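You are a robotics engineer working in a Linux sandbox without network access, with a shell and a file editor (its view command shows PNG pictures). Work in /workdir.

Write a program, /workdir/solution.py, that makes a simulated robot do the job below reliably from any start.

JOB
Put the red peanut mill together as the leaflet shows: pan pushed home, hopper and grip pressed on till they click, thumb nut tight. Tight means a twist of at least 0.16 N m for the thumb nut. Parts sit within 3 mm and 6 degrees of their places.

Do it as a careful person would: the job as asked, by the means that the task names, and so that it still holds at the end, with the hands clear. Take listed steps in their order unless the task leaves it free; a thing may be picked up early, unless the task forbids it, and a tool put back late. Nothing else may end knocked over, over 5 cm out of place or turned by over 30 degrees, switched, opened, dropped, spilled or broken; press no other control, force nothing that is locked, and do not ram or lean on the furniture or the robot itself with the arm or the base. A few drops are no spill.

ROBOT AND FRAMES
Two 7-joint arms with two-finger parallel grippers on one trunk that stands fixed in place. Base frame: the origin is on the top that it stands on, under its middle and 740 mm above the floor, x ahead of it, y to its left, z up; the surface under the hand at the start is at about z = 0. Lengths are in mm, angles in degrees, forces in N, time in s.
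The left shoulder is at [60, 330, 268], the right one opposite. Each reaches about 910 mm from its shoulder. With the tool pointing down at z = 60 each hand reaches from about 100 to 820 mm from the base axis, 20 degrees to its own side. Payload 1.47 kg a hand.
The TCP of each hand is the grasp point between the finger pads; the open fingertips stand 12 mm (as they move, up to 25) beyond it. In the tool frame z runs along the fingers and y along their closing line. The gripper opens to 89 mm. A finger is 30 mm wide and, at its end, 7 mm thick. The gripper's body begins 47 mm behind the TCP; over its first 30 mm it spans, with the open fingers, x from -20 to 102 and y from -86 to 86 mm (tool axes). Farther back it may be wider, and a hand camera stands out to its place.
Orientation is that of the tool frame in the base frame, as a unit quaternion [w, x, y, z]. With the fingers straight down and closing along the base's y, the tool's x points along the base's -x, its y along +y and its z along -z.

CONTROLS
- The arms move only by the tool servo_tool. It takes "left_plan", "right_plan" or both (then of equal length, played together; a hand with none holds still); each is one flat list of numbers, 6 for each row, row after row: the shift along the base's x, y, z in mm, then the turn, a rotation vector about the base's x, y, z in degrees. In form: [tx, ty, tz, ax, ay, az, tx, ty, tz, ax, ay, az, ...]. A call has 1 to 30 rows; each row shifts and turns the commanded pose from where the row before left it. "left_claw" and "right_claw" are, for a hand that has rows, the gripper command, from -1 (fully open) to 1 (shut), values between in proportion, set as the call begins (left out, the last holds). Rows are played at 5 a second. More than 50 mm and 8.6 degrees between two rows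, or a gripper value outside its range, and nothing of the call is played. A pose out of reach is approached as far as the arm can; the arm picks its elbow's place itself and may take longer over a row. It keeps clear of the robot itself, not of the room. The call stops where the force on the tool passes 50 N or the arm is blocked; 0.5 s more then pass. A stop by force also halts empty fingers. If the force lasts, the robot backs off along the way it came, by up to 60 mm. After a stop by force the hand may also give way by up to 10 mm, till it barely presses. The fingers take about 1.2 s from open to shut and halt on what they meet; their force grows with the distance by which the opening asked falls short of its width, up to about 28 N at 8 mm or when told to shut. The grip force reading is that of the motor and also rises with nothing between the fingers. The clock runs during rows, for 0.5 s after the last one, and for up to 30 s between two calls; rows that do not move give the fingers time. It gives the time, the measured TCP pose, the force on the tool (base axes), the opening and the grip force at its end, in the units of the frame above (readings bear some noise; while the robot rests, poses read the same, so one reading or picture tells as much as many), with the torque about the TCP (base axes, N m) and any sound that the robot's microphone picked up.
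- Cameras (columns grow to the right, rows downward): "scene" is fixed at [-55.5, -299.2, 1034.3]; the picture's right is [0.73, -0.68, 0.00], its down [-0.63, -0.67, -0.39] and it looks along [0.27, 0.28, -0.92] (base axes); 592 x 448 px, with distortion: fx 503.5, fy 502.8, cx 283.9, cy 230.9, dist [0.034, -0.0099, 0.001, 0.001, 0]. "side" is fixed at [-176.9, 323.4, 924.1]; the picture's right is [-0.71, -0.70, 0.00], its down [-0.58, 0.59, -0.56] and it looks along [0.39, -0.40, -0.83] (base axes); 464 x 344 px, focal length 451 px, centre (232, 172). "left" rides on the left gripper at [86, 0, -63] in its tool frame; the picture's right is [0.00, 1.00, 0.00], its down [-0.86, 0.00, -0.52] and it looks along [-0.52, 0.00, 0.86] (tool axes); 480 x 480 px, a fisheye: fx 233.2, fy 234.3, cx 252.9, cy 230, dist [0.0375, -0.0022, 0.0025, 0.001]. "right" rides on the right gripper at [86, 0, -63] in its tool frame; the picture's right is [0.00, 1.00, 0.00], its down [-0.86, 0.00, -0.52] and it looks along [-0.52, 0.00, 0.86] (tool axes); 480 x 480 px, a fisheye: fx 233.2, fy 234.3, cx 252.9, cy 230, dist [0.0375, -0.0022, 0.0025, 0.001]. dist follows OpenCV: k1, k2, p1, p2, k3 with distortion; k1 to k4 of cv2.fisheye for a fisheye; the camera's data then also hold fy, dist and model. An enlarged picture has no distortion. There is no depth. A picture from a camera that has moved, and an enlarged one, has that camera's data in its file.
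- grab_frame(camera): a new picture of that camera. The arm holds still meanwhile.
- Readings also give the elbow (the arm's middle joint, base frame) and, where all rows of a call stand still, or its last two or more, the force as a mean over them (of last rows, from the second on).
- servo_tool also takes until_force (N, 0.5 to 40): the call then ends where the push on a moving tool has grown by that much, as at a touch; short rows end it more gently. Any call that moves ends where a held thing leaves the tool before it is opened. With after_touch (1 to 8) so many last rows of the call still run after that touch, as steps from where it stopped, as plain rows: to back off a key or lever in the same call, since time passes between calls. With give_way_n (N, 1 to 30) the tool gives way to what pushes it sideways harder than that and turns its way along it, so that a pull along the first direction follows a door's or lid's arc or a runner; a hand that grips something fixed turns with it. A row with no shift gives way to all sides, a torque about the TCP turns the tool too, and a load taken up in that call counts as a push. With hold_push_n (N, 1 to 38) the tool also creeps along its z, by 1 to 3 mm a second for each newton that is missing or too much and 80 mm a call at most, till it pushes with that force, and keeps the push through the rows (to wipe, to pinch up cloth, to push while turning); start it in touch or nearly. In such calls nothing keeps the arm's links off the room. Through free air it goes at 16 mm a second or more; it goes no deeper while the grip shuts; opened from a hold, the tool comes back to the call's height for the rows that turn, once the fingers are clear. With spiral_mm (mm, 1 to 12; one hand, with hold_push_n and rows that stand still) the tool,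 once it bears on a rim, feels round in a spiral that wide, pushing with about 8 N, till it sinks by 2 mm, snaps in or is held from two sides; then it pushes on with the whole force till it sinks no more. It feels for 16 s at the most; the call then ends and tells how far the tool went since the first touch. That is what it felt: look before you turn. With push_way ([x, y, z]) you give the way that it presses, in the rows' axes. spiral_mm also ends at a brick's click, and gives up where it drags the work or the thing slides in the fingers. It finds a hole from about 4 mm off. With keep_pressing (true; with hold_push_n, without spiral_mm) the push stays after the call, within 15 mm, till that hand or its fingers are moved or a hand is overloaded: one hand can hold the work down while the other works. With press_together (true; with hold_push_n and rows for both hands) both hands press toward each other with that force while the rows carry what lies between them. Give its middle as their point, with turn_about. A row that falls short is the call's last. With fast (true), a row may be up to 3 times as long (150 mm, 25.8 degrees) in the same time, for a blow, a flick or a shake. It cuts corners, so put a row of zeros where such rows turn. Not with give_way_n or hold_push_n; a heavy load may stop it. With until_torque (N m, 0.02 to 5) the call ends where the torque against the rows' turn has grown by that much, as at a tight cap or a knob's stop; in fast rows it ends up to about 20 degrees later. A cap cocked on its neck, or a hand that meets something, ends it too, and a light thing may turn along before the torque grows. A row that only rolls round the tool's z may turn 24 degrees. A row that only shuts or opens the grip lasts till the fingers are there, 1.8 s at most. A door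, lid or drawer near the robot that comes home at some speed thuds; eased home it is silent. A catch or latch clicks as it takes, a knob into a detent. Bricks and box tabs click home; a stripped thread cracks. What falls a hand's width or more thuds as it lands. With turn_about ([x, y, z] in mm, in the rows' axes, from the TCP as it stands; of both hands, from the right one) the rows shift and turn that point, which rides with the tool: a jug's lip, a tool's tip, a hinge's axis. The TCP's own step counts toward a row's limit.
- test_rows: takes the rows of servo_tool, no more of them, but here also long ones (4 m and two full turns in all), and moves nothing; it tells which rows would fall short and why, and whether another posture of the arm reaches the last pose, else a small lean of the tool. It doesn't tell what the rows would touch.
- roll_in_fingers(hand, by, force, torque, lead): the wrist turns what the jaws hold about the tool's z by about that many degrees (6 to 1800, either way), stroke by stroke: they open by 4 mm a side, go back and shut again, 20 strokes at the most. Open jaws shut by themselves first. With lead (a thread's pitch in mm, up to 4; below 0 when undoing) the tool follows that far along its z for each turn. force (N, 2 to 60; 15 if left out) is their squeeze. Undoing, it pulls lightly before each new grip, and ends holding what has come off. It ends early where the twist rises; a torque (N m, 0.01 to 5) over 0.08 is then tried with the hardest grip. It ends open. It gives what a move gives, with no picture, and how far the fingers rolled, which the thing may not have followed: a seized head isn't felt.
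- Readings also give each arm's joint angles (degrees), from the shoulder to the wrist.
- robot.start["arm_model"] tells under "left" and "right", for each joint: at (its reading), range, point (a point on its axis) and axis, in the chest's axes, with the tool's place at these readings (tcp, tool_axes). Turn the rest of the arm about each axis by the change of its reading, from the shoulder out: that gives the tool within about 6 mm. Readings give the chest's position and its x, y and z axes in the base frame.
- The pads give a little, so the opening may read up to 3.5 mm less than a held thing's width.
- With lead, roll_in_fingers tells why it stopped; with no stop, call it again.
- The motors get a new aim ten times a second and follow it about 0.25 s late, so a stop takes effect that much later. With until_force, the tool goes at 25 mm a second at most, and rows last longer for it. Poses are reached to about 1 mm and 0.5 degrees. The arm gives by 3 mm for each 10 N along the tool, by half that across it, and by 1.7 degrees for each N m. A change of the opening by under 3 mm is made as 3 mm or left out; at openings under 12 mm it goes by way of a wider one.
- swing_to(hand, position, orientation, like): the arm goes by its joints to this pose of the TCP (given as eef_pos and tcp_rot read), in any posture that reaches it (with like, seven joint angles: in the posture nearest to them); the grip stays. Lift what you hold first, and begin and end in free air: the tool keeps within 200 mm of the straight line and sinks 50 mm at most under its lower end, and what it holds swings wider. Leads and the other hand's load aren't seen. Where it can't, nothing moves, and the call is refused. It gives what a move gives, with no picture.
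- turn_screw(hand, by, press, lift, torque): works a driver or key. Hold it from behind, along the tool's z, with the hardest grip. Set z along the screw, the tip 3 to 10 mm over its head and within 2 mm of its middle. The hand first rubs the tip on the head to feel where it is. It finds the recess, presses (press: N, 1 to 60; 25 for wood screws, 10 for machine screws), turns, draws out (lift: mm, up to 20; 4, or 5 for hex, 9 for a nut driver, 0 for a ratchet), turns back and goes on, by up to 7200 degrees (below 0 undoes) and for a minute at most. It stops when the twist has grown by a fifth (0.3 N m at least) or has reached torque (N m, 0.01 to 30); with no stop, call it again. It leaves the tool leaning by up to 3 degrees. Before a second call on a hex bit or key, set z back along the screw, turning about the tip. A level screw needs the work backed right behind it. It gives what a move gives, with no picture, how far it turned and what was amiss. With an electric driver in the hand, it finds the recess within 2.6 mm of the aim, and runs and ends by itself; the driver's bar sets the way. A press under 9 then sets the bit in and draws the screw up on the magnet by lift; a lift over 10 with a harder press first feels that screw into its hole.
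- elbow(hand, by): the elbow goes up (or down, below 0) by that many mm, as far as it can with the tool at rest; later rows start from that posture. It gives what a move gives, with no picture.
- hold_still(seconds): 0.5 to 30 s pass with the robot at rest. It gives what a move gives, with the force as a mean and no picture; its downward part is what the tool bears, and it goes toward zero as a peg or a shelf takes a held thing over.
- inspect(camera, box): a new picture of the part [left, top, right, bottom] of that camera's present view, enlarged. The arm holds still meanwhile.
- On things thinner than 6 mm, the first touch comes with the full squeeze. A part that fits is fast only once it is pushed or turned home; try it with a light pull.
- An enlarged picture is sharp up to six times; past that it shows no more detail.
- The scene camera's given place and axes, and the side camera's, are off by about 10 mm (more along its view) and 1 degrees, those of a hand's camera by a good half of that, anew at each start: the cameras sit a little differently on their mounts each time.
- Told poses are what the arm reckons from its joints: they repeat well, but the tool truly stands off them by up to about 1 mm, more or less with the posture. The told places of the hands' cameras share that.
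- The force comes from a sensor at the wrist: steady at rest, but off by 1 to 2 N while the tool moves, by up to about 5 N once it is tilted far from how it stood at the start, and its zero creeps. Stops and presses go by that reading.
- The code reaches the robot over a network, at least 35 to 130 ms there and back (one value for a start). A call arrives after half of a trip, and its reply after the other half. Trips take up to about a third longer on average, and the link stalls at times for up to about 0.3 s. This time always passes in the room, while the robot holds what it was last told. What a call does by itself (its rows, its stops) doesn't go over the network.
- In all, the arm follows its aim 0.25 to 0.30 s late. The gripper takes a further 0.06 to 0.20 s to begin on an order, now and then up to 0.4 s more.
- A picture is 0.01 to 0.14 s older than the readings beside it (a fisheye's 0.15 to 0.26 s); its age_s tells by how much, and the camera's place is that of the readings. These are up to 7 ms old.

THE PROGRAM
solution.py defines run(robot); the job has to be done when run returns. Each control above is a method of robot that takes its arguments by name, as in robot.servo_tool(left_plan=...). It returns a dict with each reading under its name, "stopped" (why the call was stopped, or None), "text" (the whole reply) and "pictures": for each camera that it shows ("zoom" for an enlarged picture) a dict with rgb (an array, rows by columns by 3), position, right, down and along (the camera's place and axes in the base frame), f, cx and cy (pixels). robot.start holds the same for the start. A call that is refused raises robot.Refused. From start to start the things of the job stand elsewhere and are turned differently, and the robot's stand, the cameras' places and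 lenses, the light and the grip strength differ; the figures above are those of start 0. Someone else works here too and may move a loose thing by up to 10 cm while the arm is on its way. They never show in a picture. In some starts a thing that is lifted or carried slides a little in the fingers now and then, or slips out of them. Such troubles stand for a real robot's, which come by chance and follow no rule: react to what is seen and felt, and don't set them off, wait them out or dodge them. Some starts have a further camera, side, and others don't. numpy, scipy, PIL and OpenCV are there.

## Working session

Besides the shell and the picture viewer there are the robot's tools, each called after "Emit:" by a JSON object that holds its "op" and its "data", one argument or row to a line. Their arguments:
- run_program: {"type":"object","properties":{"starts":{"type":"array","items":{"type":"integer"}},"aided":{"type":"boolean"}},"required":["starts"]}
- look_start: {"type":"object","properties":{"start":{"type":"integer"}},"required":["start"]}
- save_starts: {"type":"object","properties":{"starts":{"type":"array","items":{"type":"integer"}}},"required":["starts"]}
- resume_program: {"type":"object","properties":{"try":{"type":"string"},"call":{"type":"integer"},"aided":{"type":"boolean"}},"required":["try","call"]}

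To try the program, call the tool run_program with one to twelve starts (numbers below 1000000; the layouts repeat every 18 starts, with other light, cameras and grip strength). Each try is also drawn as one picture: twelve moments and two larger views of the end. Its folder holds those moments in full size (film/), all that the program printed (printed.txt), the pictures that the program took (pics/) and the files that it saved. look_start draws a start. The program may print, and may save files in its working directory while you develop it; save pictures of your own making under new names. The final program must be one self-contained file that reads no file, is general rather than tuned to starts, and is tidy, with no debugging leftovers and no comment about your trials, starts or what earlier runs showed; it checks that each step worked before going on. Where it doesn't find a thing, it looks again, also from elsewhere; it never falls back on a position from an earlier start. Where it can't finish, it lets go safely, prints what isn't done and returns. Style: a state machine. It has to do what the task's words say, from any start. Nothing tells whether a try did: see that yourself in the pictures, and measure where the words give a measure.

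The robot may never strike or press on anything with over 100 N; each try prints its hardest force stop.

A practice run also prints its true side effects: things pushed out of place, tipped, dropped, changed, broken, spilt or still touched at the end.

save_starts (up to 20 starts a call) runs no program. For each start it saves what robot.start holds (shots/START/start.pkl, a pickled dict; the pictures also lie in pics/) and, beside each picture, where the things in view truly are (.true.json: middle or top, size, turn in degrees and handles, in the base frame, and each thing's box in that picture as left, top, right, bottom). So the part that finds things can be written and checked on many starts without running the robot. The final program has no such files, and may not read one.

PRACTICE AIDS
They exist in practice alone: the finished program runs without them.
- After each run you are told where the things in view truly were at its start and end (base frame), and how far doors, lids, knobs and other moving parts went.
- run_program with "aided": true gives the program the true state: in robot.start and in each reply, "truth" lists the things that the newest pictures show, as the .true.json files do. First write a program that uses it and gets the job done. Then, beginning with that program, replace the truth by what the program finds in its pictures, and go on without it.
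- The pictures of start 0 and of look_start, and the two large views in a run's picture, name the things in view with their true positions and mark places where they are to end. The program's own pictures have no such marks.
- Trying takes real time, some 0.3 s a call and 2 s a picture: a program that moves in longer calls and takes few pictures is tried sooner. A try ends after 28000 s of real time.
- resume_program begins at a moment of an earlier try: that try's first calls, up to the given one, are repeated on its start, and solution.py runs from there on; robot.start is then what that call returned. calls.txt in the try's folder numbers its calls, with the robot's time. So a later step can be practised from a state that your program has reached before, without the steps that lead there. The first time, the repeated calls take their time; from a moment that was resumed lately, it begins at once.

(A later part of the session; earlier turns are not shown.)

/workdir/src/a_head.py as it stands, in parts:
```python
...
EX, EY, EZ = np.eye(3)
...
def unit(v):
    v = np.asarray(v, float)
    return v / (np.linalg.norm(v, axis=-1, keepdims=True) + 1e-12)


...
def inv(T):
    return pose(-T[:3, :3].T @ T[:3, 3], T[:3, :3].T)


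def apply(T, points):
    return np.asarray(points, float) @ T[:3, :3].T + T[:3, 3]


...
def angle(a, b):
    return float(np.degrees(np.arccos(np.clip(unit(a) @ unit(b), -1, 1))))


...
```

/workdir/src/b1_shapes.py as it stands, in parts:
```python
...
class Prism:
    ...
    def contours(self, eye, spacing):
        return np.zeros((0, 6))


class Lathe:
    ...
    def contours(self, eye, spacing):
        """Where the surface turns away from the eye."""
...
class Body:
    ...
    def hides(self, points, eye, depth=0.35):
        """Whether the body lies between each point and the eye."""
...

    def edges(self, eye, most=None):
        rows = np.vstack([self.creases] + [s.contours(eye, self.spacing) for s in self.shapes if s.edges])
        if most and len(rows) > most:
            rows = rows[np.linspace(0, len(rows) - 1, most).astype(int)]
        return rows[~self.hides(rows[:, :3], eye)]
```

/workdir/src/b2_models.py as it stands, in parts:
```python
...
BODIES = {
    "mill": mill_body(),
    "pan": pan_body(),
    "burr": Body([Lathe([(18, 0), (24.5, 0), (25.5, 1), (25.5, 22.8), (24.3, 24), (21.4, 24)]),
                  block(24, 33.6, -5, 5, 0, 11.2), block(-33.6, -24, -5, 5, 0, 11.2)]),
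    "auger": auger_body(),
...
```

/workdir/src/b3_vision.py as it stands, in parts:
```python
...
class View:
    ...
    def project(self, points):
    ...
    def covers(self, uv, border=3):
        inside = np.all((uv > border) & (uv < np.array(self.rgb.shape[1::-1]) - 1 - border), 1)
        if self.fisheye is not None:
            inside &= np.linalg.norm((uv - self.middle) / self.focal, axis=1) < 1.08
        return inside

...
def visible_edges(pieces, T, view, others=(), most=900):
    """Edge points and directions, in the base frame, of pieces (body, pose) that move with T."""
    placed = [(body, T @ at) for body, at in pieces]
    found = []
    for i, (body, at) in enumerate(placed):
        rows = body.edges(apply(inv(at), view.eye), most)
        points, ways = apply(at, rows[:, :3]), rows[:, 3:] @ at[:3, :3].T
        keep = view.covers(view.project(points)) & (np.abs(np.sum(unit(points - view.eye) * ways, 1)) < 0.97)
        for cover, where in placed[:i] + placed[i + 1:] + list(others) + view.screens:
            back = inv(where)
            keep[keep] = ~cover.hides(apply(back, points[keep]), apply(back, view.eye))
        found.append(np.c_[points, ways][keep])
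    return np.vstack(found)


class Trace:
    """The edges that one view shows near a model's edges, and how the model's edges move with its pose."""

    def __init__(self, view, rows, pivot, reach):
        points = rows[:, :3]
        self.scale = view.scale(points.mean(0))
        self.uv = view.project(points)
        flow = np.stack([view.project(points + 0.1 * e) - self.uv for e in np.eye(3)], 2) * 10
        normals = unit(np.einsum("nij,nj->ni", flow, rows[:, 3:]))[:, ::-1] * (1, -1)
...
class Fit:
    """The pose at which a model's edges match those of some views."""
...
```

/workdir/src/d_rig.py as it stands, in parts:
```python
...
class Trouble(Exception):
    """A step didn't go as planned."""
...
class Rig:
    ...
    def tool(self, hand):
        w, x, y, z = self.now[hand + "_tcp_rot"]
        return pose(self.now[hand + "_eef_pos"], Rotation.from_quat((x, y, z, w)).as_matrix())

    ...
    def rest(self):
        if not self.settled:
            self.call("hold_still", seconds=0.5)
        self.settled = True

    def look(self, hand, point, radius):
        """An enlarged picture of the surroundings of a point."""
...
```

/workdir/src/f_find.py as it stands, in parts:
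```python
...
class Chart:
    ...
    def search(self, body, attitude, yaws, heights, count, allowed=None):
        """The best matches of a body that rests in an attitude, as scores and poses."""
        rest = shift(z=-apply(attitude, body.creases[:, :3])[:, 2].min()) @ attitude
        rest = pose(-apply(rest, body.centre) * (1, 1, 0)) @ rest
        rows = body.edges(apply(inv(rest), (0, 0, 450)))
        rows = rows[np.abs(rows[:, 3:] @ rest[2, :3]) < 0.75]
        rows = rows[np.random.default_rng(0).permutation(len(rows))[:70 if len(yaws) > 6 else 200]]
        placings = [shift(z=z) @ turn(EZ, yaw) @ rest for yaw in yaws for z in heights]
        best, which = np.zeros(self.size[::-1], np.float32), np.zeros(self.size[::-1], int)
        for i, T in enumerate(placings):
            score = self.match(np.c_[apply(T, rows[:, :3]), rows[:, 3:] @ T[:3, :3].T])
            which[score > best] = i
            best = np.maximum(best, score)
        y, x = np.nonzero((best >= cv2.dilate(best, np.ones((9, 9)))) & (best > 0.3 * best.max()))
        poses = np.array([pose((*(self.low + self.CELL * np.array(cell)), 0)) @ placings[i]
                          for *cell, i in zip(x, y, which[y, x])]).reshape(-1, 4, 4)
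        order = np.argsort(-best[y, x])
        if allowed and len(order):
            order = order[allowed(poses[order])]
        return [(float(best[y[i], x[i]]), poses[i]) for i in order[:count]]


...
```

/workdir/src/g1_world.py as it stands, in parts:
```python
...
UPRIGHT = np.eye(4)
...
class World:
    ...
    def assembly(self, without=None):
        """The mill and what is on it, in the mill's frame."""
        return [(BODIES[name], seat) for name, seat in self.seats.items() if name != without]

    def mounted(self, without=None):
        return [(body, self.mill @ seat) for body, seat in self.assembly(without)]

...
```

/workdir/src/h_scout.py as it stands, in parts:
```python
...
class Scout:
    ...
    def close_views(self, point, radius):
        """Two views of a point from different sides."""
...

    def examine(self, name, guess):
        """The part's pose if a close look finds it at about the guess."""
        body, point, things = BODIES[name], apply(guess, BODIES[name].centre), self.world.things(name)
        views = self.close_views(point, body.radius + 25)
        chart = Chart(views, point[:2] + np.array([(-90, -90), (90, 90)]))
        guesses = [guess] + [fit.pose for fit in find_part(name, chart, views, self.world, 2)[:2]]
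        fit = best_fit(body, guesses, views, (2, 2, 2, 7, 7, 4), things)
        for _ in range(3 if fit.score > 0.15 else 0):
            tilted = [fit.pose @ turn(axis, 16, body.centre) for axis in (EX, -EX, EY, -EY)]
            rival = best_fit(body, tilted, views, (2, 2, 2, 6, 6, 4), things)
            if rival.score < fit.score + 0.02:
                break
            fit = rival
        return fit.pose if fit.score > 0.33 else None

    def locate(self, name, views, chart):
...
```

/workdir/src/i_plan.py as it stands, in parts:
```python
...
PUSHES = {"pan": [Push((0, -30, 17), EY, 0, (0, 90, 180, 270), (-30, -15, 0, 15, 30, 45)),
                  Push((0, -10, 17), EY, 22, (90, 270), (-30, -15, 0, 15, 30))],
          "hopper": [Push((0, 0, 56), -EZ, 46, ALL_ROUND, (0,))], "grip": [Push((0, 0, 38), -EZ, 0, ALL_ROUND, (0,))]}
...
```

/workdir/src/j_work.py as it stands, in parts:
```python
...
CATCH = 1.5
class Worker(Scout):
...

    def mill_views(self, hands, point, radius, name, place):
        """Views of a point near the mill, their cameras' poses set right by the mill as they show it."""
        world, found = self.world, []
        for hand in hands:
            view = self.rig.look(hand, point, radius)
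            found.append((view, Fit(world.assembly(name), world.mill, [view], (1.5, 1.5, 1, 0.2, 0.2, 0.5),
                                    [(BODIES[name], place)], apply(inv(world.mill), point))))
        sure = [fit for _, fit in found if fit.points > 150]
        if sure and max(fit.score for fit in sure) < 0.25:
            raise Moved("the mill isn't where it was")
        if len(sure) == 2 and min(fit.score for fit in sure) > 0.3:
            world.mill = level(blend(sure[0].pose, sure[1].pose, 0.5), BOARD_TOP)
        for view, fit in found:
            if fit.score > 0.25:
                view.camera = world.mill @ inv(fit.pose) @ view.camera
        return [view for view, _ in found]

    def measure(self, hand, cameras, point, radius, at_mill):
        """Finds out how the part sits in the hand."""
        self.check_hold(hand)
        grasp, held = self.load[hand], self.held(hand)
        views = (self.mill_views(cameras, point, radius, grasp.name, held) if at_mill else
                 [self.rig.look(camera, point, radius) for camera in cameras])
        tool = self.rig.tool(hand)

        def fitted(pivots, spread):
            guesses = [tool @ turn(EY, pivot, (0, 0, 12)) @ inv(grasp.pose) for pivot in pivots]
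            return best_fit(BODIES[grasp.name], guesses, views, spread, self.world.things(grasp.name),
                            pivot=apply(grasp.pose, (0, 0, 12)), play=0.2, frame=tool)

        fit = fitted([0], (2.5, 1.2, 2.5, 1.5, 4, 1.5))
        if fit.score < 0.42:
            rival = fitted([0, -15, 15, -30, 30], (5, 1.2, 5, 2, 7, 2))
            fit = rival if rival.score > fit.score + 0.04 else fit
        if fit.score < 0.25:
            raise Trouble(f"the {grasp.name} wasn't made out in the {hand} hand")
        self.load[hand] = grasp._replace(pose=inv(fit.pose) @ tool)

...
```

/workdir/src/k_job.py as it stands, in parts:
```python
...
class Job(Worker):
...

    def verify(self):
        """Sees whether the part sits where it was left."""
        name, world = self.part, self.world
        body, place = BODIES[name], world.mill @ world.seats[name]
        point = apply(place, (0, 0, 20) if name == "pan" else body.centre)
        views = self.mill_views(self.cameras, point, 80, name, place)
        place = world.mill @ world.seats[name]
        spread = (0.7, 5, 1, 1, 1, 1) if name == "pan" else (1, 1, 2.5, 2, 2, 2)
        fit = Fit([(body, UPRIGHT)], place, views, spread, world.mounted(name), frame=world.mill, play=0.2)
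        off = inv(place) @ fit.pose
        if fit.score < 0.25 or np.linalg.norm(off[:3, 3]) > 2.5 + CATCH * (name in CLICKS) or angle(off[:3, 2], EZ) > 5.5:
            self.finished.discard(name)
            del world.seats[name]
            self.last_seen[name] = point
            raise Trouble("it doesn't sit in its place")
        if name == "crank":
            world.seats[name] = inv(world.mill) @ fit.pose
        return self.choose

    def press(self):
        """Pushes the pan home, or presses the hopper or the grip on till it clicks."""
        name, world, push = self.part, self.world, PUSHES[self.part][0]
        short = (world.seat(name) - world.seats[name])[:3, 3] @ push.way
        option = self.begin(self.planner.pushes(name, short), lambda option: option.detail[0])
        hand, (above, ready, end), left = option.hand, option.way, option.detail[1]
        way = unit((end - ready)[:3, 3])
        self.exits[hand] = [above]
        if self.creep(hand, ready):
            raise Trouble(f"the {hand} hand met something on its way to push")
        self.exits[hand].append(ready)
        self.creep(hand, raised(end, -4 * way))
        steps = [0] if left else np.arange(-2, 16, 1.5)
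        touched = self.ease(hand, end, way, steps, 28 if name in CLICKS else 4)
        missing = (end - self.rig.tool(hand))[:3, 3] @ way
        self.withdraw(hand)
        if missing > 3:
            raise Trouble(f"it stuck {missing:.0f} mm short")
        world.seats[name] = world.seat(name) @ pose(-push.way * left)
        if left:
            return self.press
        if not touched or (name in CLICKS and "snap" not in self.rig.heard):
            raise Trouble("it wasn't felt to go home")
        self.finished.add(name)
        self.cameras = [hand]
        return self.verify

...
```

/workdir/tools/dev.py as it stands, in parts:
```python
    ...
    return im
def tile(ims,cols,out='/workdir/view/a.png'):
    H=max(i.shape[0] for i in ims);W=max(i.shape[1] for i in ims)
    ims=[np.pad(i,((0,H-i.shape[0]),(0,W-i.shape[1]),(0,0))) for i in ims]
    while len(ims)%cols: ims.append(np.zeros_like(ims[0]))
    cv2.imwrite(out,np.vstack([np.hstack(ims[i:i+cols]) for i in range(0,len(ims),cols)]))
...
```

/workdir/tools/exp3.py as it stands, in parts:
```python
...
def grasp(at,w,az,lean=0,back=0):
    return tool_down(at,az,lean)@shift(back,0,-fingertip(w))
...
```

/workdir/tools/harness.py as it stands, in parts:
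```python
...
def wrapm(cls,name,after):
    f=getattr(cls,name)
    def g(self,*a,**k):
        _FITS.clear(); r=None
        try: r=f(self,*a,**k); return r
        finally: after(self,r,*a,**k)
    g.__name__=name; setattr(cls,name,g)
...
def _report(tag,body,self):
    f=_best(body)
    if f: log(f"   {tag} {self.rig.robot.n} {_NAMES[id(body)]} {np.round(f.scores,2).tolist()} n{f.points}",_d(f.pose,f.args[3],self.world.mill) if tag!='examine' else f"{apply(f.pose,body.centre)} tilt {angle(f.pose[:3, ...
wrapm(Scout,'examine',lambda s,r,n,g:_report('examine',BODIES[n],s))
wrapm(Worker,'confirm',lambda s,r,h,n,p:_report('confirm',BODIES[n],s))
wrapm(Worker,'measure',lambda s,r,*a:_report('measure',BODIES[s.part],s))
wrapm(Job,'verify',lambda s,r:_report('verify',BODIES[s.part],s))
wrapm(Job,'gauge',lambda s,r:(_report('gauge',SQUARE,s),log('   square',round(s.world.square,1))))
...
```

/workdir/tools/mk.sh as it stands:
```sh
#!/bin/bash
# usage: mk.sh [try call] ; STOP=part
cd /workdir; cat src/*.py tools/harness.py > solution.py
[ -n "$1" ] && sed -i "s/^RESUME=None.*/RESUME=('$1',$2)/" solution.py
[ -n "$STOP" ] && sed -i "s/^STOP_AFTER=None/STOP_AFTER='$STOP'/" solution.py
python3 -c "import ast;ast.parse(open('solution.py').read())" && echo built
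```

```bash
cd /workdir && cat > tools/show.py <<'EOF'
import cv2,numpy as np,sys,glob
ims=[]
for a in sys.argv[2:]:
    for f in sorted(glob.glob(f'/workdir/runs/{sys.argv[1]}*/{a}*.jpg')):
        im=cv2.imread(f); im=np.pad(im,((0,0),(0,840-im.shape[1]),(0,0))); t=f.split('/')[-2][4:]+' '+f.split('/')[-1][:-4]
        cv2.putText(im,t,(3,16),0,0.55,(0,0,0),3);cv2.putText(im,t,(3,16),0,0.55,(0,255,255),1); ims.append(im)
cols=1 if len(ims)<3 else 2
while len(ims)%cols: ims.append(ims[0]*0)
out=np.vstack([np.hstack(ims[i:i+cols]) for i in range(0,len(ims),cols)])
if cols==2: out=cv2.resize(out,None,fx=.8,fy=.8,interpolation=cv2.INTER_AREA)
cv2.imwrite('/workdir/view/a.png',out)
EOF
python3 tools/show.py 024 0218 0247 0267 0270
```

```text
(no output)
```

View /workdir/view/a.png

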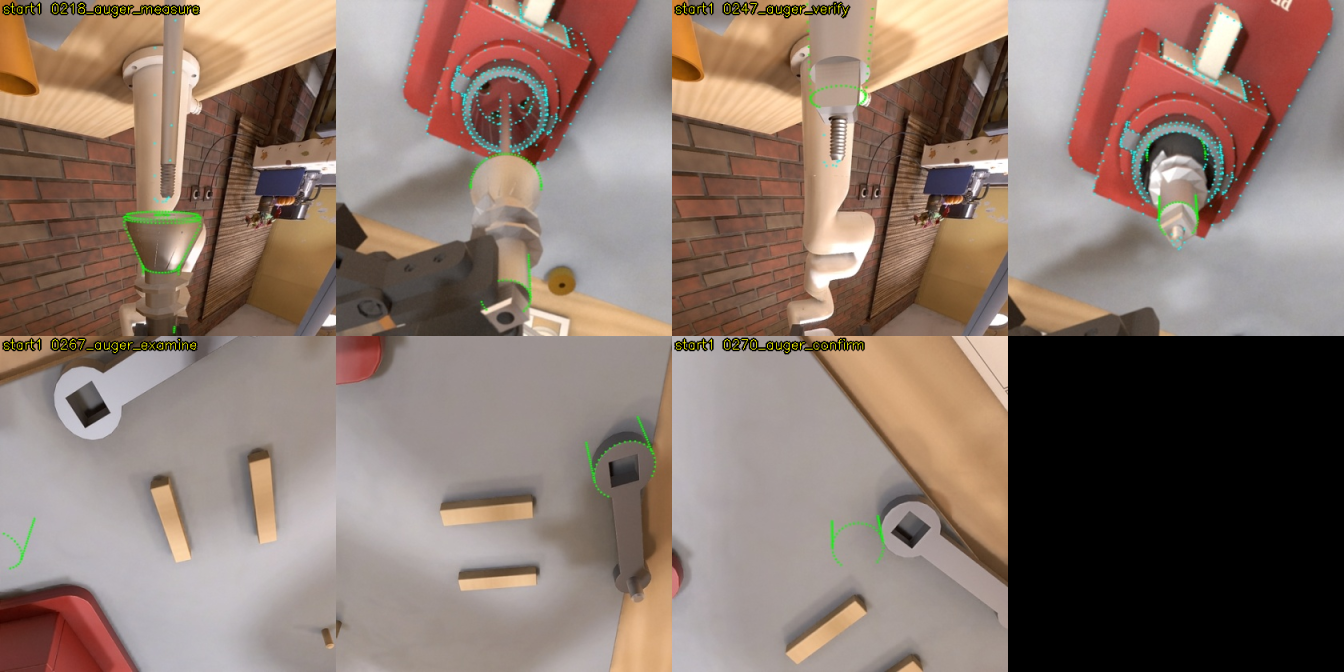

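```bash
cd /workdir && python3 - <<'EOF'
p='/workdir/src/b1_shapes.py'; s=open(p).read()
old=s[s.index("    def edges(self, eye, most=None):"):]
new='''    def edges(self, eye):
        """Rows of a point and a direction, whether they are hidden or not."""
        return np.vstack([self.creases] + [s.contours(eye, self.spacing) for s in self.shapes if s.edges])
'''
s=s.replace(old,new); open(p,'w').write(s)

p='/workdir/src/b3_vision.py'; s=open(p).read()
old=s[s.index("    for i, (body, at) in enumerate(placed):"):s.index("class Trace:")]
new='''    for body, at in placed:
        rows = body.edges(apply(inv(at), view.eye))
        points, ways = apply(at, rows[:, :3]), rows[:, 3:] @ at[:3, :3].T
        keep = np.flatnonzero(view.covers(view.project(points)) &
                              (np.abs(np.sum(unit(points - view.eye) * ways, 1)) < 0.97))
        keep = keep[np.linspace(0, len(keep) - 1, min(most, len(keep))).astype(int)]
        for cover, where in placed + list(others) + view.screens:
            back = inv(where)
            keep = keep[~cover.hides(apply(back, points[keep]), apply(back, view.eye))]
        found.append(np.c_[points, ways][keep])
    return np.vstack(found)


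'''
s=s.replace(old,new); open(p,'w').write(s)

p='/workdir/src/f_find.py'; s=open(p).read()
s=s.replace('''        rows = body.edges(apply(inv(rest), (0, 0, 450)))
        rows = rows[np.abs(rows[:, 3:] @ rest[2, :3]) < 0.75]
''','''        eye = apply(inv(rest), (0, 0, 450))
        rows = body.edges(eye)
        rows = rows[~body.hides(rows[:, :3], eye) & (np.abs(rows[:, 3:] @ rest[2, :3]) < 0.75)]
''')
open(p,'w').write(s)

p='/workdir/src/h_scout.py'; s=open(p).read()
s=s.replace('''    def examine(self, name, guess):''','''    def examine(self, name, guess, again=True):''')
s=s.replace('''        return fit.pose if fit.score > 0.33 else None
''','''        if fit.score < 0.35:
            return None
        if np.linalg.norm(apply(fit.pose, body.centre) - point) > 22:
            return self.examine(name, fit.pose, False) if again else None
        return fit.pose if min(fit.scores) > 0.22 else None
''')
open(p,'w').write(s)

p='/workdir/src/j_work.py'; s=open(p).read()
old=s[s.index("    def mill_views("):s.index("        sure = [fit")]
new='''    def anchor(self, views, point, name, place):
        """Sets the cameras' poses right by the mill as their views show it."""
        world = self.world
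        found = [(view, Fit(world.assembly(name), world.mill, [view], (1.5, 1.5, 1, 0.2, 0.2, 0.5),
                            [(BODIES[name], place)], apply(inv(world.mill), point))) for view in views]
'''
s=s.replace(old,new).replace("        return [view for view, _ in found]\n","")
old=s[s.index("        views = (self.mill_views("):s.index("        tool = self.rig.tool(hand)\n\n        def fitted")]
new='''        views = [self.rig.look(camera, point, radius) for camera in cameras]
        if at_mill:
            self.anchor(views, point, grasp.name, held)
'''
s=s.replace(old,new)
open(p,'w').write(s)

p='/workdir/src/k_job.py'; s=open(p).read()
old=s[s.index("    def verify("):s.index("    def press(")]
new='''    def sits(self, views, point):
        """Whether the views show the part where it was left."""
        name, world = self.part, self.world
        self.anchor(views, point, name, world.mill @ world.seats[name])
        place = world.mill @ world.seats[name]
        spread = (0.7, 4, 1, 1, 1, 1) if name == "pan" else (1, 1, 2, 2, 2, 2)
        fit = Fit([(BODIES[name], UPRIGHT)], place, views, spread, world.mounted(name), frame=world.mill, play=0.2)
        off = inv(place) @ fit.pose
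        if fit.score < 0.3 or np.linalg.norm(off[:3, 3]) > 2.5 + CATCH * (name in PUSHES) or angle(off[:3, 2], EZ) > 5.5:
            return False
        if name == "crank":
            world.seats[name] = inv(world.mill) @ fit.pose
        return True

    def verify(self):
        """Looks at the part from where the hands are and, in doubt, from better places."""
        name = self.part
        point = apply(self.world.mill @ self.world.seats[name], (0, 0, 20) if name == "pan" else BODIES[name].centre)
        if not (self.sits([self.rig.look(hand, point, 80) for hand in self.cameras], point) or
                self.sits(self.close_views(point, 80), point)):
            self.finished.discard(name)
            del self.world.seats[name]
            self.last_seen[name] = point
            raise Trouble("it doesn't sit in its place")
        return self.choose

'''
s=s.replace(old,new)
open(p,'w').write(s)
p='/workdir/tools/harness.py'; s=open(p).read()
s=s.replace("lambda s,r,n,g:_report('examine'","lambda s,r,n,*g:_report('examine'").replace("wrapm(Job,'verify',lambda s,r:","wrapm(Job,'sits',lambda s,r,*a:")
open(p,'w').write(s)
EOF
tools/mk.sh
```

```text
built
```

Emit:
{"op": "run_program", "data": {
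  "starts": [3,8]
}}

```text
start 3: the program ran to its end; ended at 1091 s after 636 calls; force stops 2, the hardest at 50 N; side effects: none; picture: runs/025_start3/film.png
truly, at the start (base frame, mm): peanut mill middle [351.0, 74.0, 90.0], turned 78.0 degrees; catch pan middle [160.0, 228.0, 18.0], turned 65.0 degrees; ring burr middle [311.0, -279.0, 20.0], turned 62.0 degrees; auger middle [383.0, -307.0, 54.0], turned 171.0 degrees; hopper cover middle [419.0, 215.0, 17.0], turned -170.0 degrees; crank middle [437.0, -129.0, 21.0], turned 65.0 degrees; hopper middle [307.0, 254.0, 36.0], turned 0.0 degrees; thumb nut middle [384.0, 364.0, 8.0], turned -1.0 degrees; crank grip middle [122.0, -156.0, 14.0], turned -179.0 degrees; mill leaflet middle [603.0, 41.0, 133.0], turned -88.0 degrees; mill board middle [337.0, -3.0, 12.0], turned -90.0 degrees
truly, at the end (base frame, mm): peanut mill middle [351.0, 67.0, 90.0], turned 82.0 degrees; catch pan middle [358.0, 66.0, 36.0], turned 82.0 degrees; ring burr middle [331.0, 69.0, 82.0], turned 82.0 degrees; auger middle [331.0, 70.0, 116.0], turned 61.0 degrees; hopper cover middle [331.0, 70.0, 140.0], turned 129.0 degrees; crank middle [362.0, 52.0, 163.0], turned -29.0 degrees; hopper middle [331.0, 70.0, 110.0], turned -7.0 degrees; thumb nut middle [331.0, 70.0, 169.0], turned -169.0 degrees; crank grip middle [403.0, 225.0, 22.0], turned -39.0 degrees; mill leaflet middle [603.0, 41.0, 133.0], turned -88.0 degrees; mill board middle [337.0, -4.0, 12.0], turned -90.0 degrees
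grip, insert: it has shifted in the fingers
grip, verify: the mill isn't where it was
grip, press: it wasn't felt to go home
grip, press: it wasn't felt to go home
grip, press: it wasn't felt to go home
grip, press: it wasn't felt to go home
grip, press: it wasn't felt to go home
Not done: grip

start 8: the program ran to its end; ended at 943 s after 798 calls; force stops 0; side effects: pm crank is still touched; picture: runs/025_start8/film.png
truly, at the start (base frame, mm): peanut mill middle [346.0, 60.0, 90.0], turned 165.0 degrees; catch pan middle [201.0, 132.0, 25.0], turned -15.0 degrees; ring burr middle [192.0, -102.0, 18.0], turned 63.0 degrees; auger middle [447.0, -147.0, 54.0], turned 94.0 degrees; hopper cover middle [440.0, 271.0, 17.0], turned -156.0 degrees; crank middle [397.0, -83.0, 29.0], turned 165.0 degrees; hopper middle [357.0, 368.0, 36.0], turned 60.0 degrees; thumb nut middle [205.0, 353.0, 12.0], turned -101.0 degrees; crank grip middle [414.0, -228.0, 16.0], turned -143.0 degrees; mill board middle [347.0, 98.0, 12.0], turned -91.0 degrees; mill leaflet middle [611.0, 66.0, 133.0], turned -91.0 degrees
truly, at the end (base frame, mm): peanut mill middle [346.0, 60.0, 90.0], turned 165.0 degrees; catch pan middle [345.0, 57.0, 36.0], turned 165.0 degrees; ring burr middle [341.0, 40.0, 82.0], turned 164.0 degrees; auger middle [341.0, 40.0, 116.0], turned 142.0 degrees; hopper cover middle [341.0, 40.0, 140.0], turned 159.0 degrees; crank middle [320.0, 67.0, 178.0], turned 127.0 degrees; hopper middle [341.0, 41.0, 110.0], turned 14.0 degrees; thumb nut middle [205.0, 353.0, 12.0], turned -101.0 degrees; crank grip middle [415.0, -228.0, 16.0], turned -142.0 degrees; mill board middle [347.0, 98.0, 12.0], turned -91.0 degrees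; mill leaflet middle [611.0, 66.0, 133.0], turned -91.0 degrees
crank, insert: the crank wouldn't turn
crank, insert: it wouldn't go in
crank, insert: it wouldn't go in
crank, insert: it wouldn't go in
crank, insert: it wouldn't go in
crank, insert: it wouldn't go in
crank, insert: it wouldn't go in
Not done: crank, nut, grip
```

```bash
cd /workdir && cut -c1-230 runs/025_start3/log.txt | grep -v "confirm\|examine" | awk '/auger verify/{f=1} f' | head -90; grep -A16 "pan insert" runs/025_start3/log.txt | cut -c1-230
```

```text
269 auger verify (sim 414, real 343)
   verify 272 auger [0.55, 0.37] n152 [-0.3 -1.  -0.5] [-0.6 -0.2 -0. ] [0.53/796 [ 0.3 -0.1  0.9]] [0.56/709 [ 0.   0.7 -0.2]]
272 hopper pick (sim 415, real 345)
   begin left cost 1.3 w59 yaw 150 lean 30 at [ 6.  -3.5 54. ] q [33, -12, -11, 135, -6, 86, -5]
   > 285 l  p [313.6, 250.6, 62.3] F [0.0, 0.0, 1.0] w 58.3
287 hopper carry (sim 448, real 370)
   begin left cost 0.3 to [ 0.  0. 74.] in_mill True q [51, 7, -9, 105, 1, 98, 0]
   measure 296 hopper [0.62, 0.66] n440 [ 0.  -0.1  0.3] [-0.1  0.1 -0. ] [0.48/896 [-0.1  0.3  0.4]] [0.46/778 [-0.4  0.1 -0.1]]
296 hopper insert (sim 460, real 383)
   measure 300 hopper [0.64, 0.73] n430 [ 0.   0.6 -0.3] [ 0.3 -0.1  0. ] [0.44/602 [ 0.  -0.1  0.6]] [0.43/503 [-0.7 -0.1 -0. ]]
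   ease 310 -14.5:0.2 -12.7:0.2 -11.0:0.3 -8.5:0.9 -7.4:0.4 -5.0:0.3 -3.5:0.1 -1.5:0.3 -1.4:0.4/F6,1
312 hopper verify (sim 483, real 404)
   verify 315 hopper [0.73, 0.72] n517 [-0.2 -0.3  1.7] [ 0.1  0.  -0. ] [0.42/621 [-0.1  0.2  0.2]] [0.47/408 [-0.7  0.1  0.1]]
315 hopper press (sim 484, real 406)
   POSTURE OFF 318 [ 32. -52. -18.  96.  -4.  99. -90.] [-0.3, -44.9, -13.7, 95.5, 16.2, 101.4, -110.0]
   begin left cost 0.1 (46, 0) q [52, -21, -7, 127, -3, 75, 3]
   > 330 l ['heard: snap'] p [332.3, 77.5, 160.7] F [-3.8, 1.5, 16.8] w 48.1
   ease 330 -2.0:0.4 -1.0:0.2 -0.7:0.3/F3,0 -0.6:0.9/F6,2 2.3:1.1/F5,1 -0.9:1.4/F14,2 1.3:1.2/F16,4
   > 331 l ['stopped in row 1 (left hand): the held thing left the tool'] p [330.2, 79.9, 164.2] F [0.2, 0.0, 0.6] w 45.6
333 hopper verify (sim 518, real 429)
   verify 335 hopper [0.84] n270 [0.1 0.  0.3] [ 0.1  0.1 -0. ] [0.50/624 [0.4 0.1 0.7]]
335 cover pick (sim 519, real 431)
   begin left cost 1.9 w59 yaw 165 lean 0 at [ 0.  -0.  29.9] q [29, -13, -11, 141, -3, 52, 5]
   > 344 l  p [419.4, 214.3, 38.8] F [0.1, 0.3, 1.0] w 58.9
346 cover carry (sim 542, real 448)
   begin left cost 0.1 to [  0.   0. 123.] in_mill True q [51, -19, -8, 137, -3, 62, 3]
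   measure 354 cover [0.47, 0.46] n714 [-0.1 -0.4 -0.4] [ 0.5 -0.3  0. ] [0.50/779 [-0.   0.2  0.7]] [0.53/873 [-0.2  0.1 -0.3]]
354 cover insert (sim 552, real 459)
   measure 358 cover [0.56, 0.5] n708 [-0.6 -0.  -0. ] [-0.2 -0.1 -0. ] [0.48/684 [-0.7  0.2  0.9]] [0.62/354 [-0.8 -0.5 -0.2]]
   ease 371 -31.2:0.5 -28.8:0.5 -26.6:0.4 -24.3:0.6 -23.3:0.3 -20.9:0.2 -18.9:0.2 -15.3:0.2 -4.1:0.3 -3.2:0.4 -1.0:0.4 -0.4:0.2/F3,1
373 cover verify (sim 572, real 476)
   verify 376 cover [0.57, 0.52] n605 [ 0.1 -0.1  0.6] [ 0.4 -0.4 -0. ] [0.50/612 [0.2 0.8 0.8]] [0.50/504 [-0.6  0.1 -0.4]]
376 crank gauge (sim 574, real 479)
   gauge 383 square [0.8, 0.74] n473 [-0.1  0.3  0.8] [-0.   0.1 21.8] 
   square -8.2
383 crank pick (sim 583, real 485)
   begin right cost 2.2 w29 yaw -165 lean 0 at [ 0.  0. 28.] q [36, -8, -11, 137, -2, 52, -53]
   > 392 r  p [422.1, -162.2, 36.5] F [0.3, 0.2, -0.9] w 28.9
394 crank carry (sim 605, real 499)
   begin right cost 0.1 to [  0.    0.  143.3] in_mill True q [64, 4, -7, 113, 1, 62, -29]
   measure 401 crank [0.58, 0.47] n667 [ 1.  -0.7  0.7] [-0.2 -0.2  0.3] [0.49/570 [-0.3  0.7  0.4]] [0.52/820 [-0.   0.5  0.1]]
401 crank insert (sim 614, real 508)
   measure 405 crank [0.57, 0.57] n642 [-0.2  0.2 -0.1] [-0.  -0.1  0. ] [0.49/552 [-0.1  0.5  0.4]] [0.52/356 [-0.2  0.6  0.6]]
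   ease 418 -23.0:0.6 -20.5:0.4 -19.6:0.4 -17.3:0.4 -14.8:0.1 -12.6:0.1 -11.0:0.4 -8.8:0.3 -5.2:0.4 -2.6:0.5 -1.4:0.4 -0.1:0.4/F3,0
422 crank verify (sim 635, real 529)
   verify 425 crank [0.49, 0.54] n680 [ 0.2 -0.1  0.6] [ 0.1  3.8 -1.8] [0.50/675 [-0.1 -0.1  0.4]] [0.50/728 [-0.1 -0.1  0.4]]
425 nut pick (sim 636, real 531)
   begin left cost 1.9 w27 yaw 180 lean 0 at [ 0.  -0.  27.1] q [6, -23, -13, 151, -6, 52, -1]
   > 434 l  p [385.1, 364.6, 28.9] F [0.0, 0.4, 0.9] w 26.7
436 nut carry (sim 659, real 546)
   begin left cost 0.1 to [  0.   0. 163.] in_mill True q [51, -19, -8, 137, -3, 61, 3]
   measure 445 nut [0.67, 0.5] n321 [-0.3  0.4 -1.8] [ 0.3 -0.  -0. ] [0.52/1177 [-0.2  0.4  0.8]] [0.54/1286 [-0.5 -0.1 -0.1]]
445 nut insert (sim 672, real 559)
   measure 449 nut [0.64, 0.53] n319 [ 0.  -0.4  0.5] [-0.2 -0.1  0. ] [0.53/1046 [-0.5  0.5  0.3]] [0.61/741 [-0.4 -0.1  0.4]]
   ease 454 -4.9:0.5 -3.5:0.4 -1.3:0.2 0.8:0.1
   > 455 roll_in_fingers ['fingers rolled: 1053.0', 'strokes: 7']
   > 456 roll_in_fingers ['fingers rolled: 910.0', 'strokes: 6']
   > 457 roll_in_fingers ['fingers rolled: 309.0', 'strokes: 4', 'stopped: the twist at the wrist rose to the torque asked for']
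459 nut verify (sim 848, real 735)
   verify 462 nut [0.69, 0.77] n349 [ 0.1  0.1 -0.4] [ 0.2 -0.1 -0. ] [0.52/922 [0.1 0.5 1. ]] [0.53/751 [ 0.2 -1.   1.3]]
462 grip pick (sim 849, real 738)
   begin right cost 3.0 w29 yaw -165 lean -45 at [-18.4  -4.9  36.2] q [71, -12, -6, 142, 0, 89, -18]
   > 471 r  p [129.5, -140.3, 34.2] F [0.0, -0.1, -1.1] w 28.9
473 grip carry (sim 876, real 756)
   begin right cost 1.1 to [ 75.7  -2.5 149.7] in_mill True q [66, -3, -7, 140, 3, 1, -5]
   measure 481 grip [0.42, 0.43] n369 [-1.4  0.1 -2.4] [0.2 2.8 0. ] [0.47/525 [-0.1 -0.6  0.8]] [0.44/1231 [-0.3  0.3 -0.3]]
481 grip insert (sim 888, real 768)
   measure 485 grip [0.44, 0.47] n369 [-0.2 -0.2 -0.4] [ 0.3  0.4 -0.1] [0.50/461 [ 0.1 -0.6  0.6]] [0.46/961 [ 0.1 -0.2  0.4]]
   ease 491 -17.2:2.0/F-2,2 -20.4:0.9/F1,2 -14.8:0.5/F1,2 -14.5:0.2/F3,3 -13.9:1.0/F6,2
   measure 495 grip [0.43, 0.45] n366 [ 1.2 -0.1  0.4] [-0.2 -2.6  0. ] [0.36/439 [-1.  -0.9  0.5]] [0.39/899 [-0.2  0.4  0.2]]
   measure 499 grip [0.48, 0.04] n361 [-3.6  1.6  2. ] [ 2.4  5.6 -0.1] [0.09/483 [-0.4  2.6 -0.2]] [0.36/948 [-0.4  0.6  0.4]]
   measure 503 grip [0.39, 0.49] n333 [ 4.9  2.6 -1. ] [ 0.3 -2.   0.9] [0.32/522 [ 3.2 -3.5 -0.4]] [0.30/1145 [-1.   1.2  0.4]]
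   ease 505 -17.0:4.9/F7,8
   > 506 r ['stops so far: 1, the hardest at 50 N', 'stopped in row 2 (right hand): the force on the tool passed its limit at 50 N (the readings are from after the'] p [284.7, 114.9, 158.3] F [-22.7, -0.3, -16.6] w 27.5
   > 507 hold_still ['stops so far: 2, the hardest at 50 N', 'stopped (right hand): the force on the tool passed its limit at 50 N (the readings are from after the stop); t']
   measure 509 grip [0.2, 0.36] n281 [-1.6  0.5 -7.3] [ 3.5  2.9 -1.3] [0.12/664 [1.5 1.  0.4]] [0.28/1118 [-1.1 -6.7  0.7]]
  PRINT grip, insert: it has shifted in the fingers
!! TROUBLE
509 grip recover (sim 915, real 817)
   > 510 r ['stops so far: 2, the hardest at 50 N'] p [357.6, 132.6, 227.4] F [0.4, -0.4, -1.8] w 27.5
   > 511 r ['stops so far: 2, the hardest at 50 N'] p [353.4, 135.9, 237.2] F [-0.2, -0.2, -1.1] w 27.5
511 grip carry (sim 922, real 824)
   > 512 swing_to ['stops so far: 2, the hardest at 50 N']
   begin right cost 1.0 to [ 75.5  -2.5 149.7] in_mill True q [65, -4, -7, 138, -15, 7, 9]
   > 513 swing_to ['stops so far: 2, the hardest at 50 N']
   > 514 hold_still ['stops so far: 2, the hardest at 50 N']
   measure 516 grip [0.36, 0.37] n348 [13.2 -6.4  1.2] [ -7.  -19.2   0.5] [0.19/572 [ 2.3 -1.6 -0.1]] [0.32/1245 [-2.4 -6.2  0.8]]
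516 grip insert (sim 925, real 831)
   > 517 r ['stops so far: 2, the hardest at 50 N'] p [340.3, 136.3, 224.7] F [0.3, 0.1, -0.9] w 27.5
   > 518 hold_still ['stops so far: 2, the hardest at 50 N']
142 pan insert (sim 209, real 163)
   measure 147 pan [0.55, 0.64] n725 [-0.1 -0.3 -0.5] [-0.2 -0.3 -0.2] [0.58/55 [-0.3  0.3  0.4]] [0.62/415 [0.2 0.8 0.3]]
   ease 160 -39.5:0.4 -37.4:0.9 -35.4:0.4 -33.2:0.2 -31.1:0.8 -29.2:0.9 -26.6:0.4 -15.2:0.7 -5.6:0.6 -3.3:0.5 -1.4:0.1 0.9:0.4
162 pan verify (sim 241, real 188)
   verify 165 pan [0.68, 0.53] n613 [ 0.5  0.9 -1.2] [-0.1 -0.  -0.2] [0.57/464 [-0.1 -0.1 -0.2]] [0.60/442 [0.1 0.8 0.2]]
165 pan press (sim 242, real 190)
   > 166 l  p [495.8, 210.1, 211.6] F [0.0, 0.3, 0.9] w 0.0
   begin left cost 0.4 (0, 0) q [38, 19, -7, 98, 7, 78, -74]
   ease 178 -2.5:0.4 -2.0:0.4/F3,1 -1.9:1.7/F6,1
180 pan verify (sim 279, real 214)
   verify 182 pan [0.48] n227 [ 0.3 -0.8  0.2] [-0.1  0.1 -0.1] [0.59/518 [0.3 1.2 0.2]]
182 burr pick (sim 280, real 215)
   begin right cost 4.3 w51 yaw 30 lean 45 at [-4.5 -2.6 40.1] q [49, -16, -7, 148, -34, 84, -34]
   confirm 185 burr [0.62] n449 [ 1.2 -0.3 -0.4] [-0.3 -0.2  0.4] 
   confirm 188 burr [0.66] n399 [-0.4  0.4  0. ] [ 0.1  0.2 -0.3] 
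   > 190 r  p [311.1, -272.4, 48.6] F [-0.4, -0.2, -0.5] w 50.5
192 burr carry (sim 302, real 234)
```

```bash
cd /workdir && cut -c1-230 runs/025_start8/log.txt | grep -v "confirm\|examine" | awk '/crank gauge/{f=1} f' | head -32; grep ease runs/025_start8/log.txt | head -8 | cut -c1-250
```

```text
363 crank gauge (sim 529, real 449)
   gauge 370 square [0.74, 0.62] n449 [ 0.3 -0.6  0.6] [ 0.1  0.  -7.4] 
   square -37.4
370 crank pick (sim 538, real 455)
   begin right cost 1.8 w29 yaw 15 lean 0 at [-0.  -0.  26.5] q [43, -2, -10, 129, 0, 53, 33]
   > 380 r  p [431.0, -91.6, 42.7] F [0.2, -1.0, -0.3] w 28.9
382 crank carry (sim 563, real 474)
   POSTURE OFF 384 [ 60.  -0.  -7. 119.  -0.  61.  91.] [47.4, -0.3, 5.5, 118.9, -0.2, 61.3, 90.6]
   begin right cost 0.2 to [  0.    0.  143.3] in_mill True q [60, 0, -7, 119, 0, 61, 91]
   measure 389 crank [0.51, 0.53] n681 [ 0.1 -1.  -0.1] [-0.1  0.8  1.1] [0.50/784 [-0.2 -0.4  1.1]] [0.49/924 [-0.5  1.4  0. ]]
389 crank insert (sim 572, real 483)
   measure 393 crank [0.47, 0.59] n675 [ 0.1 -0.2 -0.2] [ 0.5 -0.  -0. ] [0.50/768 [ 0.2 -1.3  1.5]] [0.50/488 [ 0.1  0.3 -0.2]]
   ease 406 -22.9:0.8 -20.6:0.4 -19.5:0.3 -16.9:0.1 -14.0:0.2 -13.1:0.3 -10.5:0.3 -9.1:0.3 -5.7:0.3 -2.8:0.4 -0.8:0.5 0.3:0.4/F2,0
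   > 410 r ['stopped in row 1 (right hand): touch'] p [341.1, 39.9, 177.6] F [0.6, -0.9, -0.1] w 28.9
  PRINT crank, insert: the crank wouldn't turn
!! TROUBLE
410 crank recover (sim 590, real 504)
411 crank carry (sim 593, real 506)
   POSTURE OFF 413 [ 60.  -1.  -8. 119.   1.  61.  91.] [46.0, -0.6, 6.4, 119.3, 1.0, 61.3, 90.7]
   begin right cost 0.2 to [ -0.7   1.  143.3] in_mill True q [60, -1, -8, 119, 1, 61, 91]
   measure 417 crank [0.5, 0.52] n681 [-0.1  0.3  0.3] [-0.2  0.4 -0.2] [0.49/794 [ 0.1 -1.4  1.1]] [0.50/926 [-0.1  0.3  0.2]]
417 crank insert (sim 599, real 514)
   measure 421 crank [0.49, 0.58] n677 [ 0.3 -0.2 -0.1] [ 0.3 -0.1 -0. ] [0.51/769 [ 0.2 -1.2  1. ]] [0.51/498 [0.3 0.2 0.1]]
   > 431 r ['stopped in row 1 (right hand): touch'] p [341.1, 39.1, 187.6] F [0.5, -1.2, -0.1] w 28.9
   ease 431 -23.4:0.4 -21.0:0.9 -19.3:0.2 -16.5:0.2 -15.2:0.5 -12.7:0.2 -11.4:0.4 -9.9:0.5/F2,0 -9.9:0.4
   measure 435 crank [0.46, 0.55] n673 [-0.3  0.1 -0.1] [0.2 0.1 0. ] [0.51/738 [ 0.1 -1.2  1.3]] [0.53/573 [0.2 0.2 0.1]]
   > 439 r ['stopped in row 1 (right hand): touch'] p [341.5, 39.6, 187.7] F [-0.1, -1.0, -0.1] w 28.9
   ease 439 -11.1:0.2 -9.8:0.7/F2,1 -9.9:0.8
   measure 443 crank [0.47, 0.55] n670 [-0.  -0.1  0. ] [-0.  0. -0.] [0.52/743 [ 0.1 -1.3  1.2]] [0.53/576 [0.2 0.1 0.1]]
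   > 447 r ['stopped in row 1 (right hand): touch'] p [340.9, 39.2, 187.4] F [0.7, -0.9, -0.3] w 28.9
   ease 447 -11.1:0.7 -9.7:0.5/F3,1 -9.6:0.5
   measure 451 crank [0.46, 0.56] n670 [0.  0.1 0.1] [ 0.   0.1 -0. ] [0.51/760 [-0.2 -1.5  1.1]] [0.55/572 [ 0.3 -0.1 -0.3]]
   ease 147 -79.4:1.7 -77.2:1.1 -75.2:0.2 -73.6:0.7 -70.9:0.4 -68.5:0.2 -67.8:0.3 -62.7:0.5 -46.8:0.5 -30.5:0.6 -14.9:0.4 -4.8:0.6 -3.1:0.6 -1.4:0.7 -1.4:0.2/F5,1
   ease 162 -2.5:0.6 -0.4:0.5 0.9:0.3 1.7:0.6/F2,1 2.1:1.1/F6,0
   ease 201 -14.7:0.4 -13.1:0.6 -11.2:0.4 -8.4:0.0 -7.2:0.4 -4.7:0.1 -2.9:0.2 -0.6:0.3 -0.3:0.3/F4,3
   ease 245 -104.8:0.3 -102.9:0.3 -101.0:0.5 -98.8:0.3 -97.3:0.4 -95.0:0.3 -93.3:0.5 -79.0:0.4 -62.7:0.0 -47.0:0.5/F1,3 -31.3:0.8 -15.3:0.8/F1,3 -10.2:0.9/F2,1
   ease 254 -6.2:0.4/F2,0 -3.2:0.2 -0.4:0.3/F1,1 0.1:0.3/F3,2
   ease 298 -14.5:0.5 -12.7:0.4 -11.1:0.5 -9.0:0.2 -6.8:0.4 -4.4:0.1 -3.3:0.2 -1.7:0.4/F2,0 -1.7:1.0/F7,2
   ease 319 -2.0:0.2 -1.0:0.1 0.4:0.5 0.5:0.6/F4,1 0.7:0.7/F7,2 1.5:1.2/F9,1 1.4:1.4/F14,1 2.3:0.9/F19,5
   ease 358 -31.4:0.2 -29.1:0.2 -26.9:1.0 -24.7:0.3 -23.4:0.2 -20.9:0.5 -18.8:0.5 -15.2:0.5 -4.6:0.3 -2.4:0.9 -1.2:0.3 -0.1:0.4/F3,1
```

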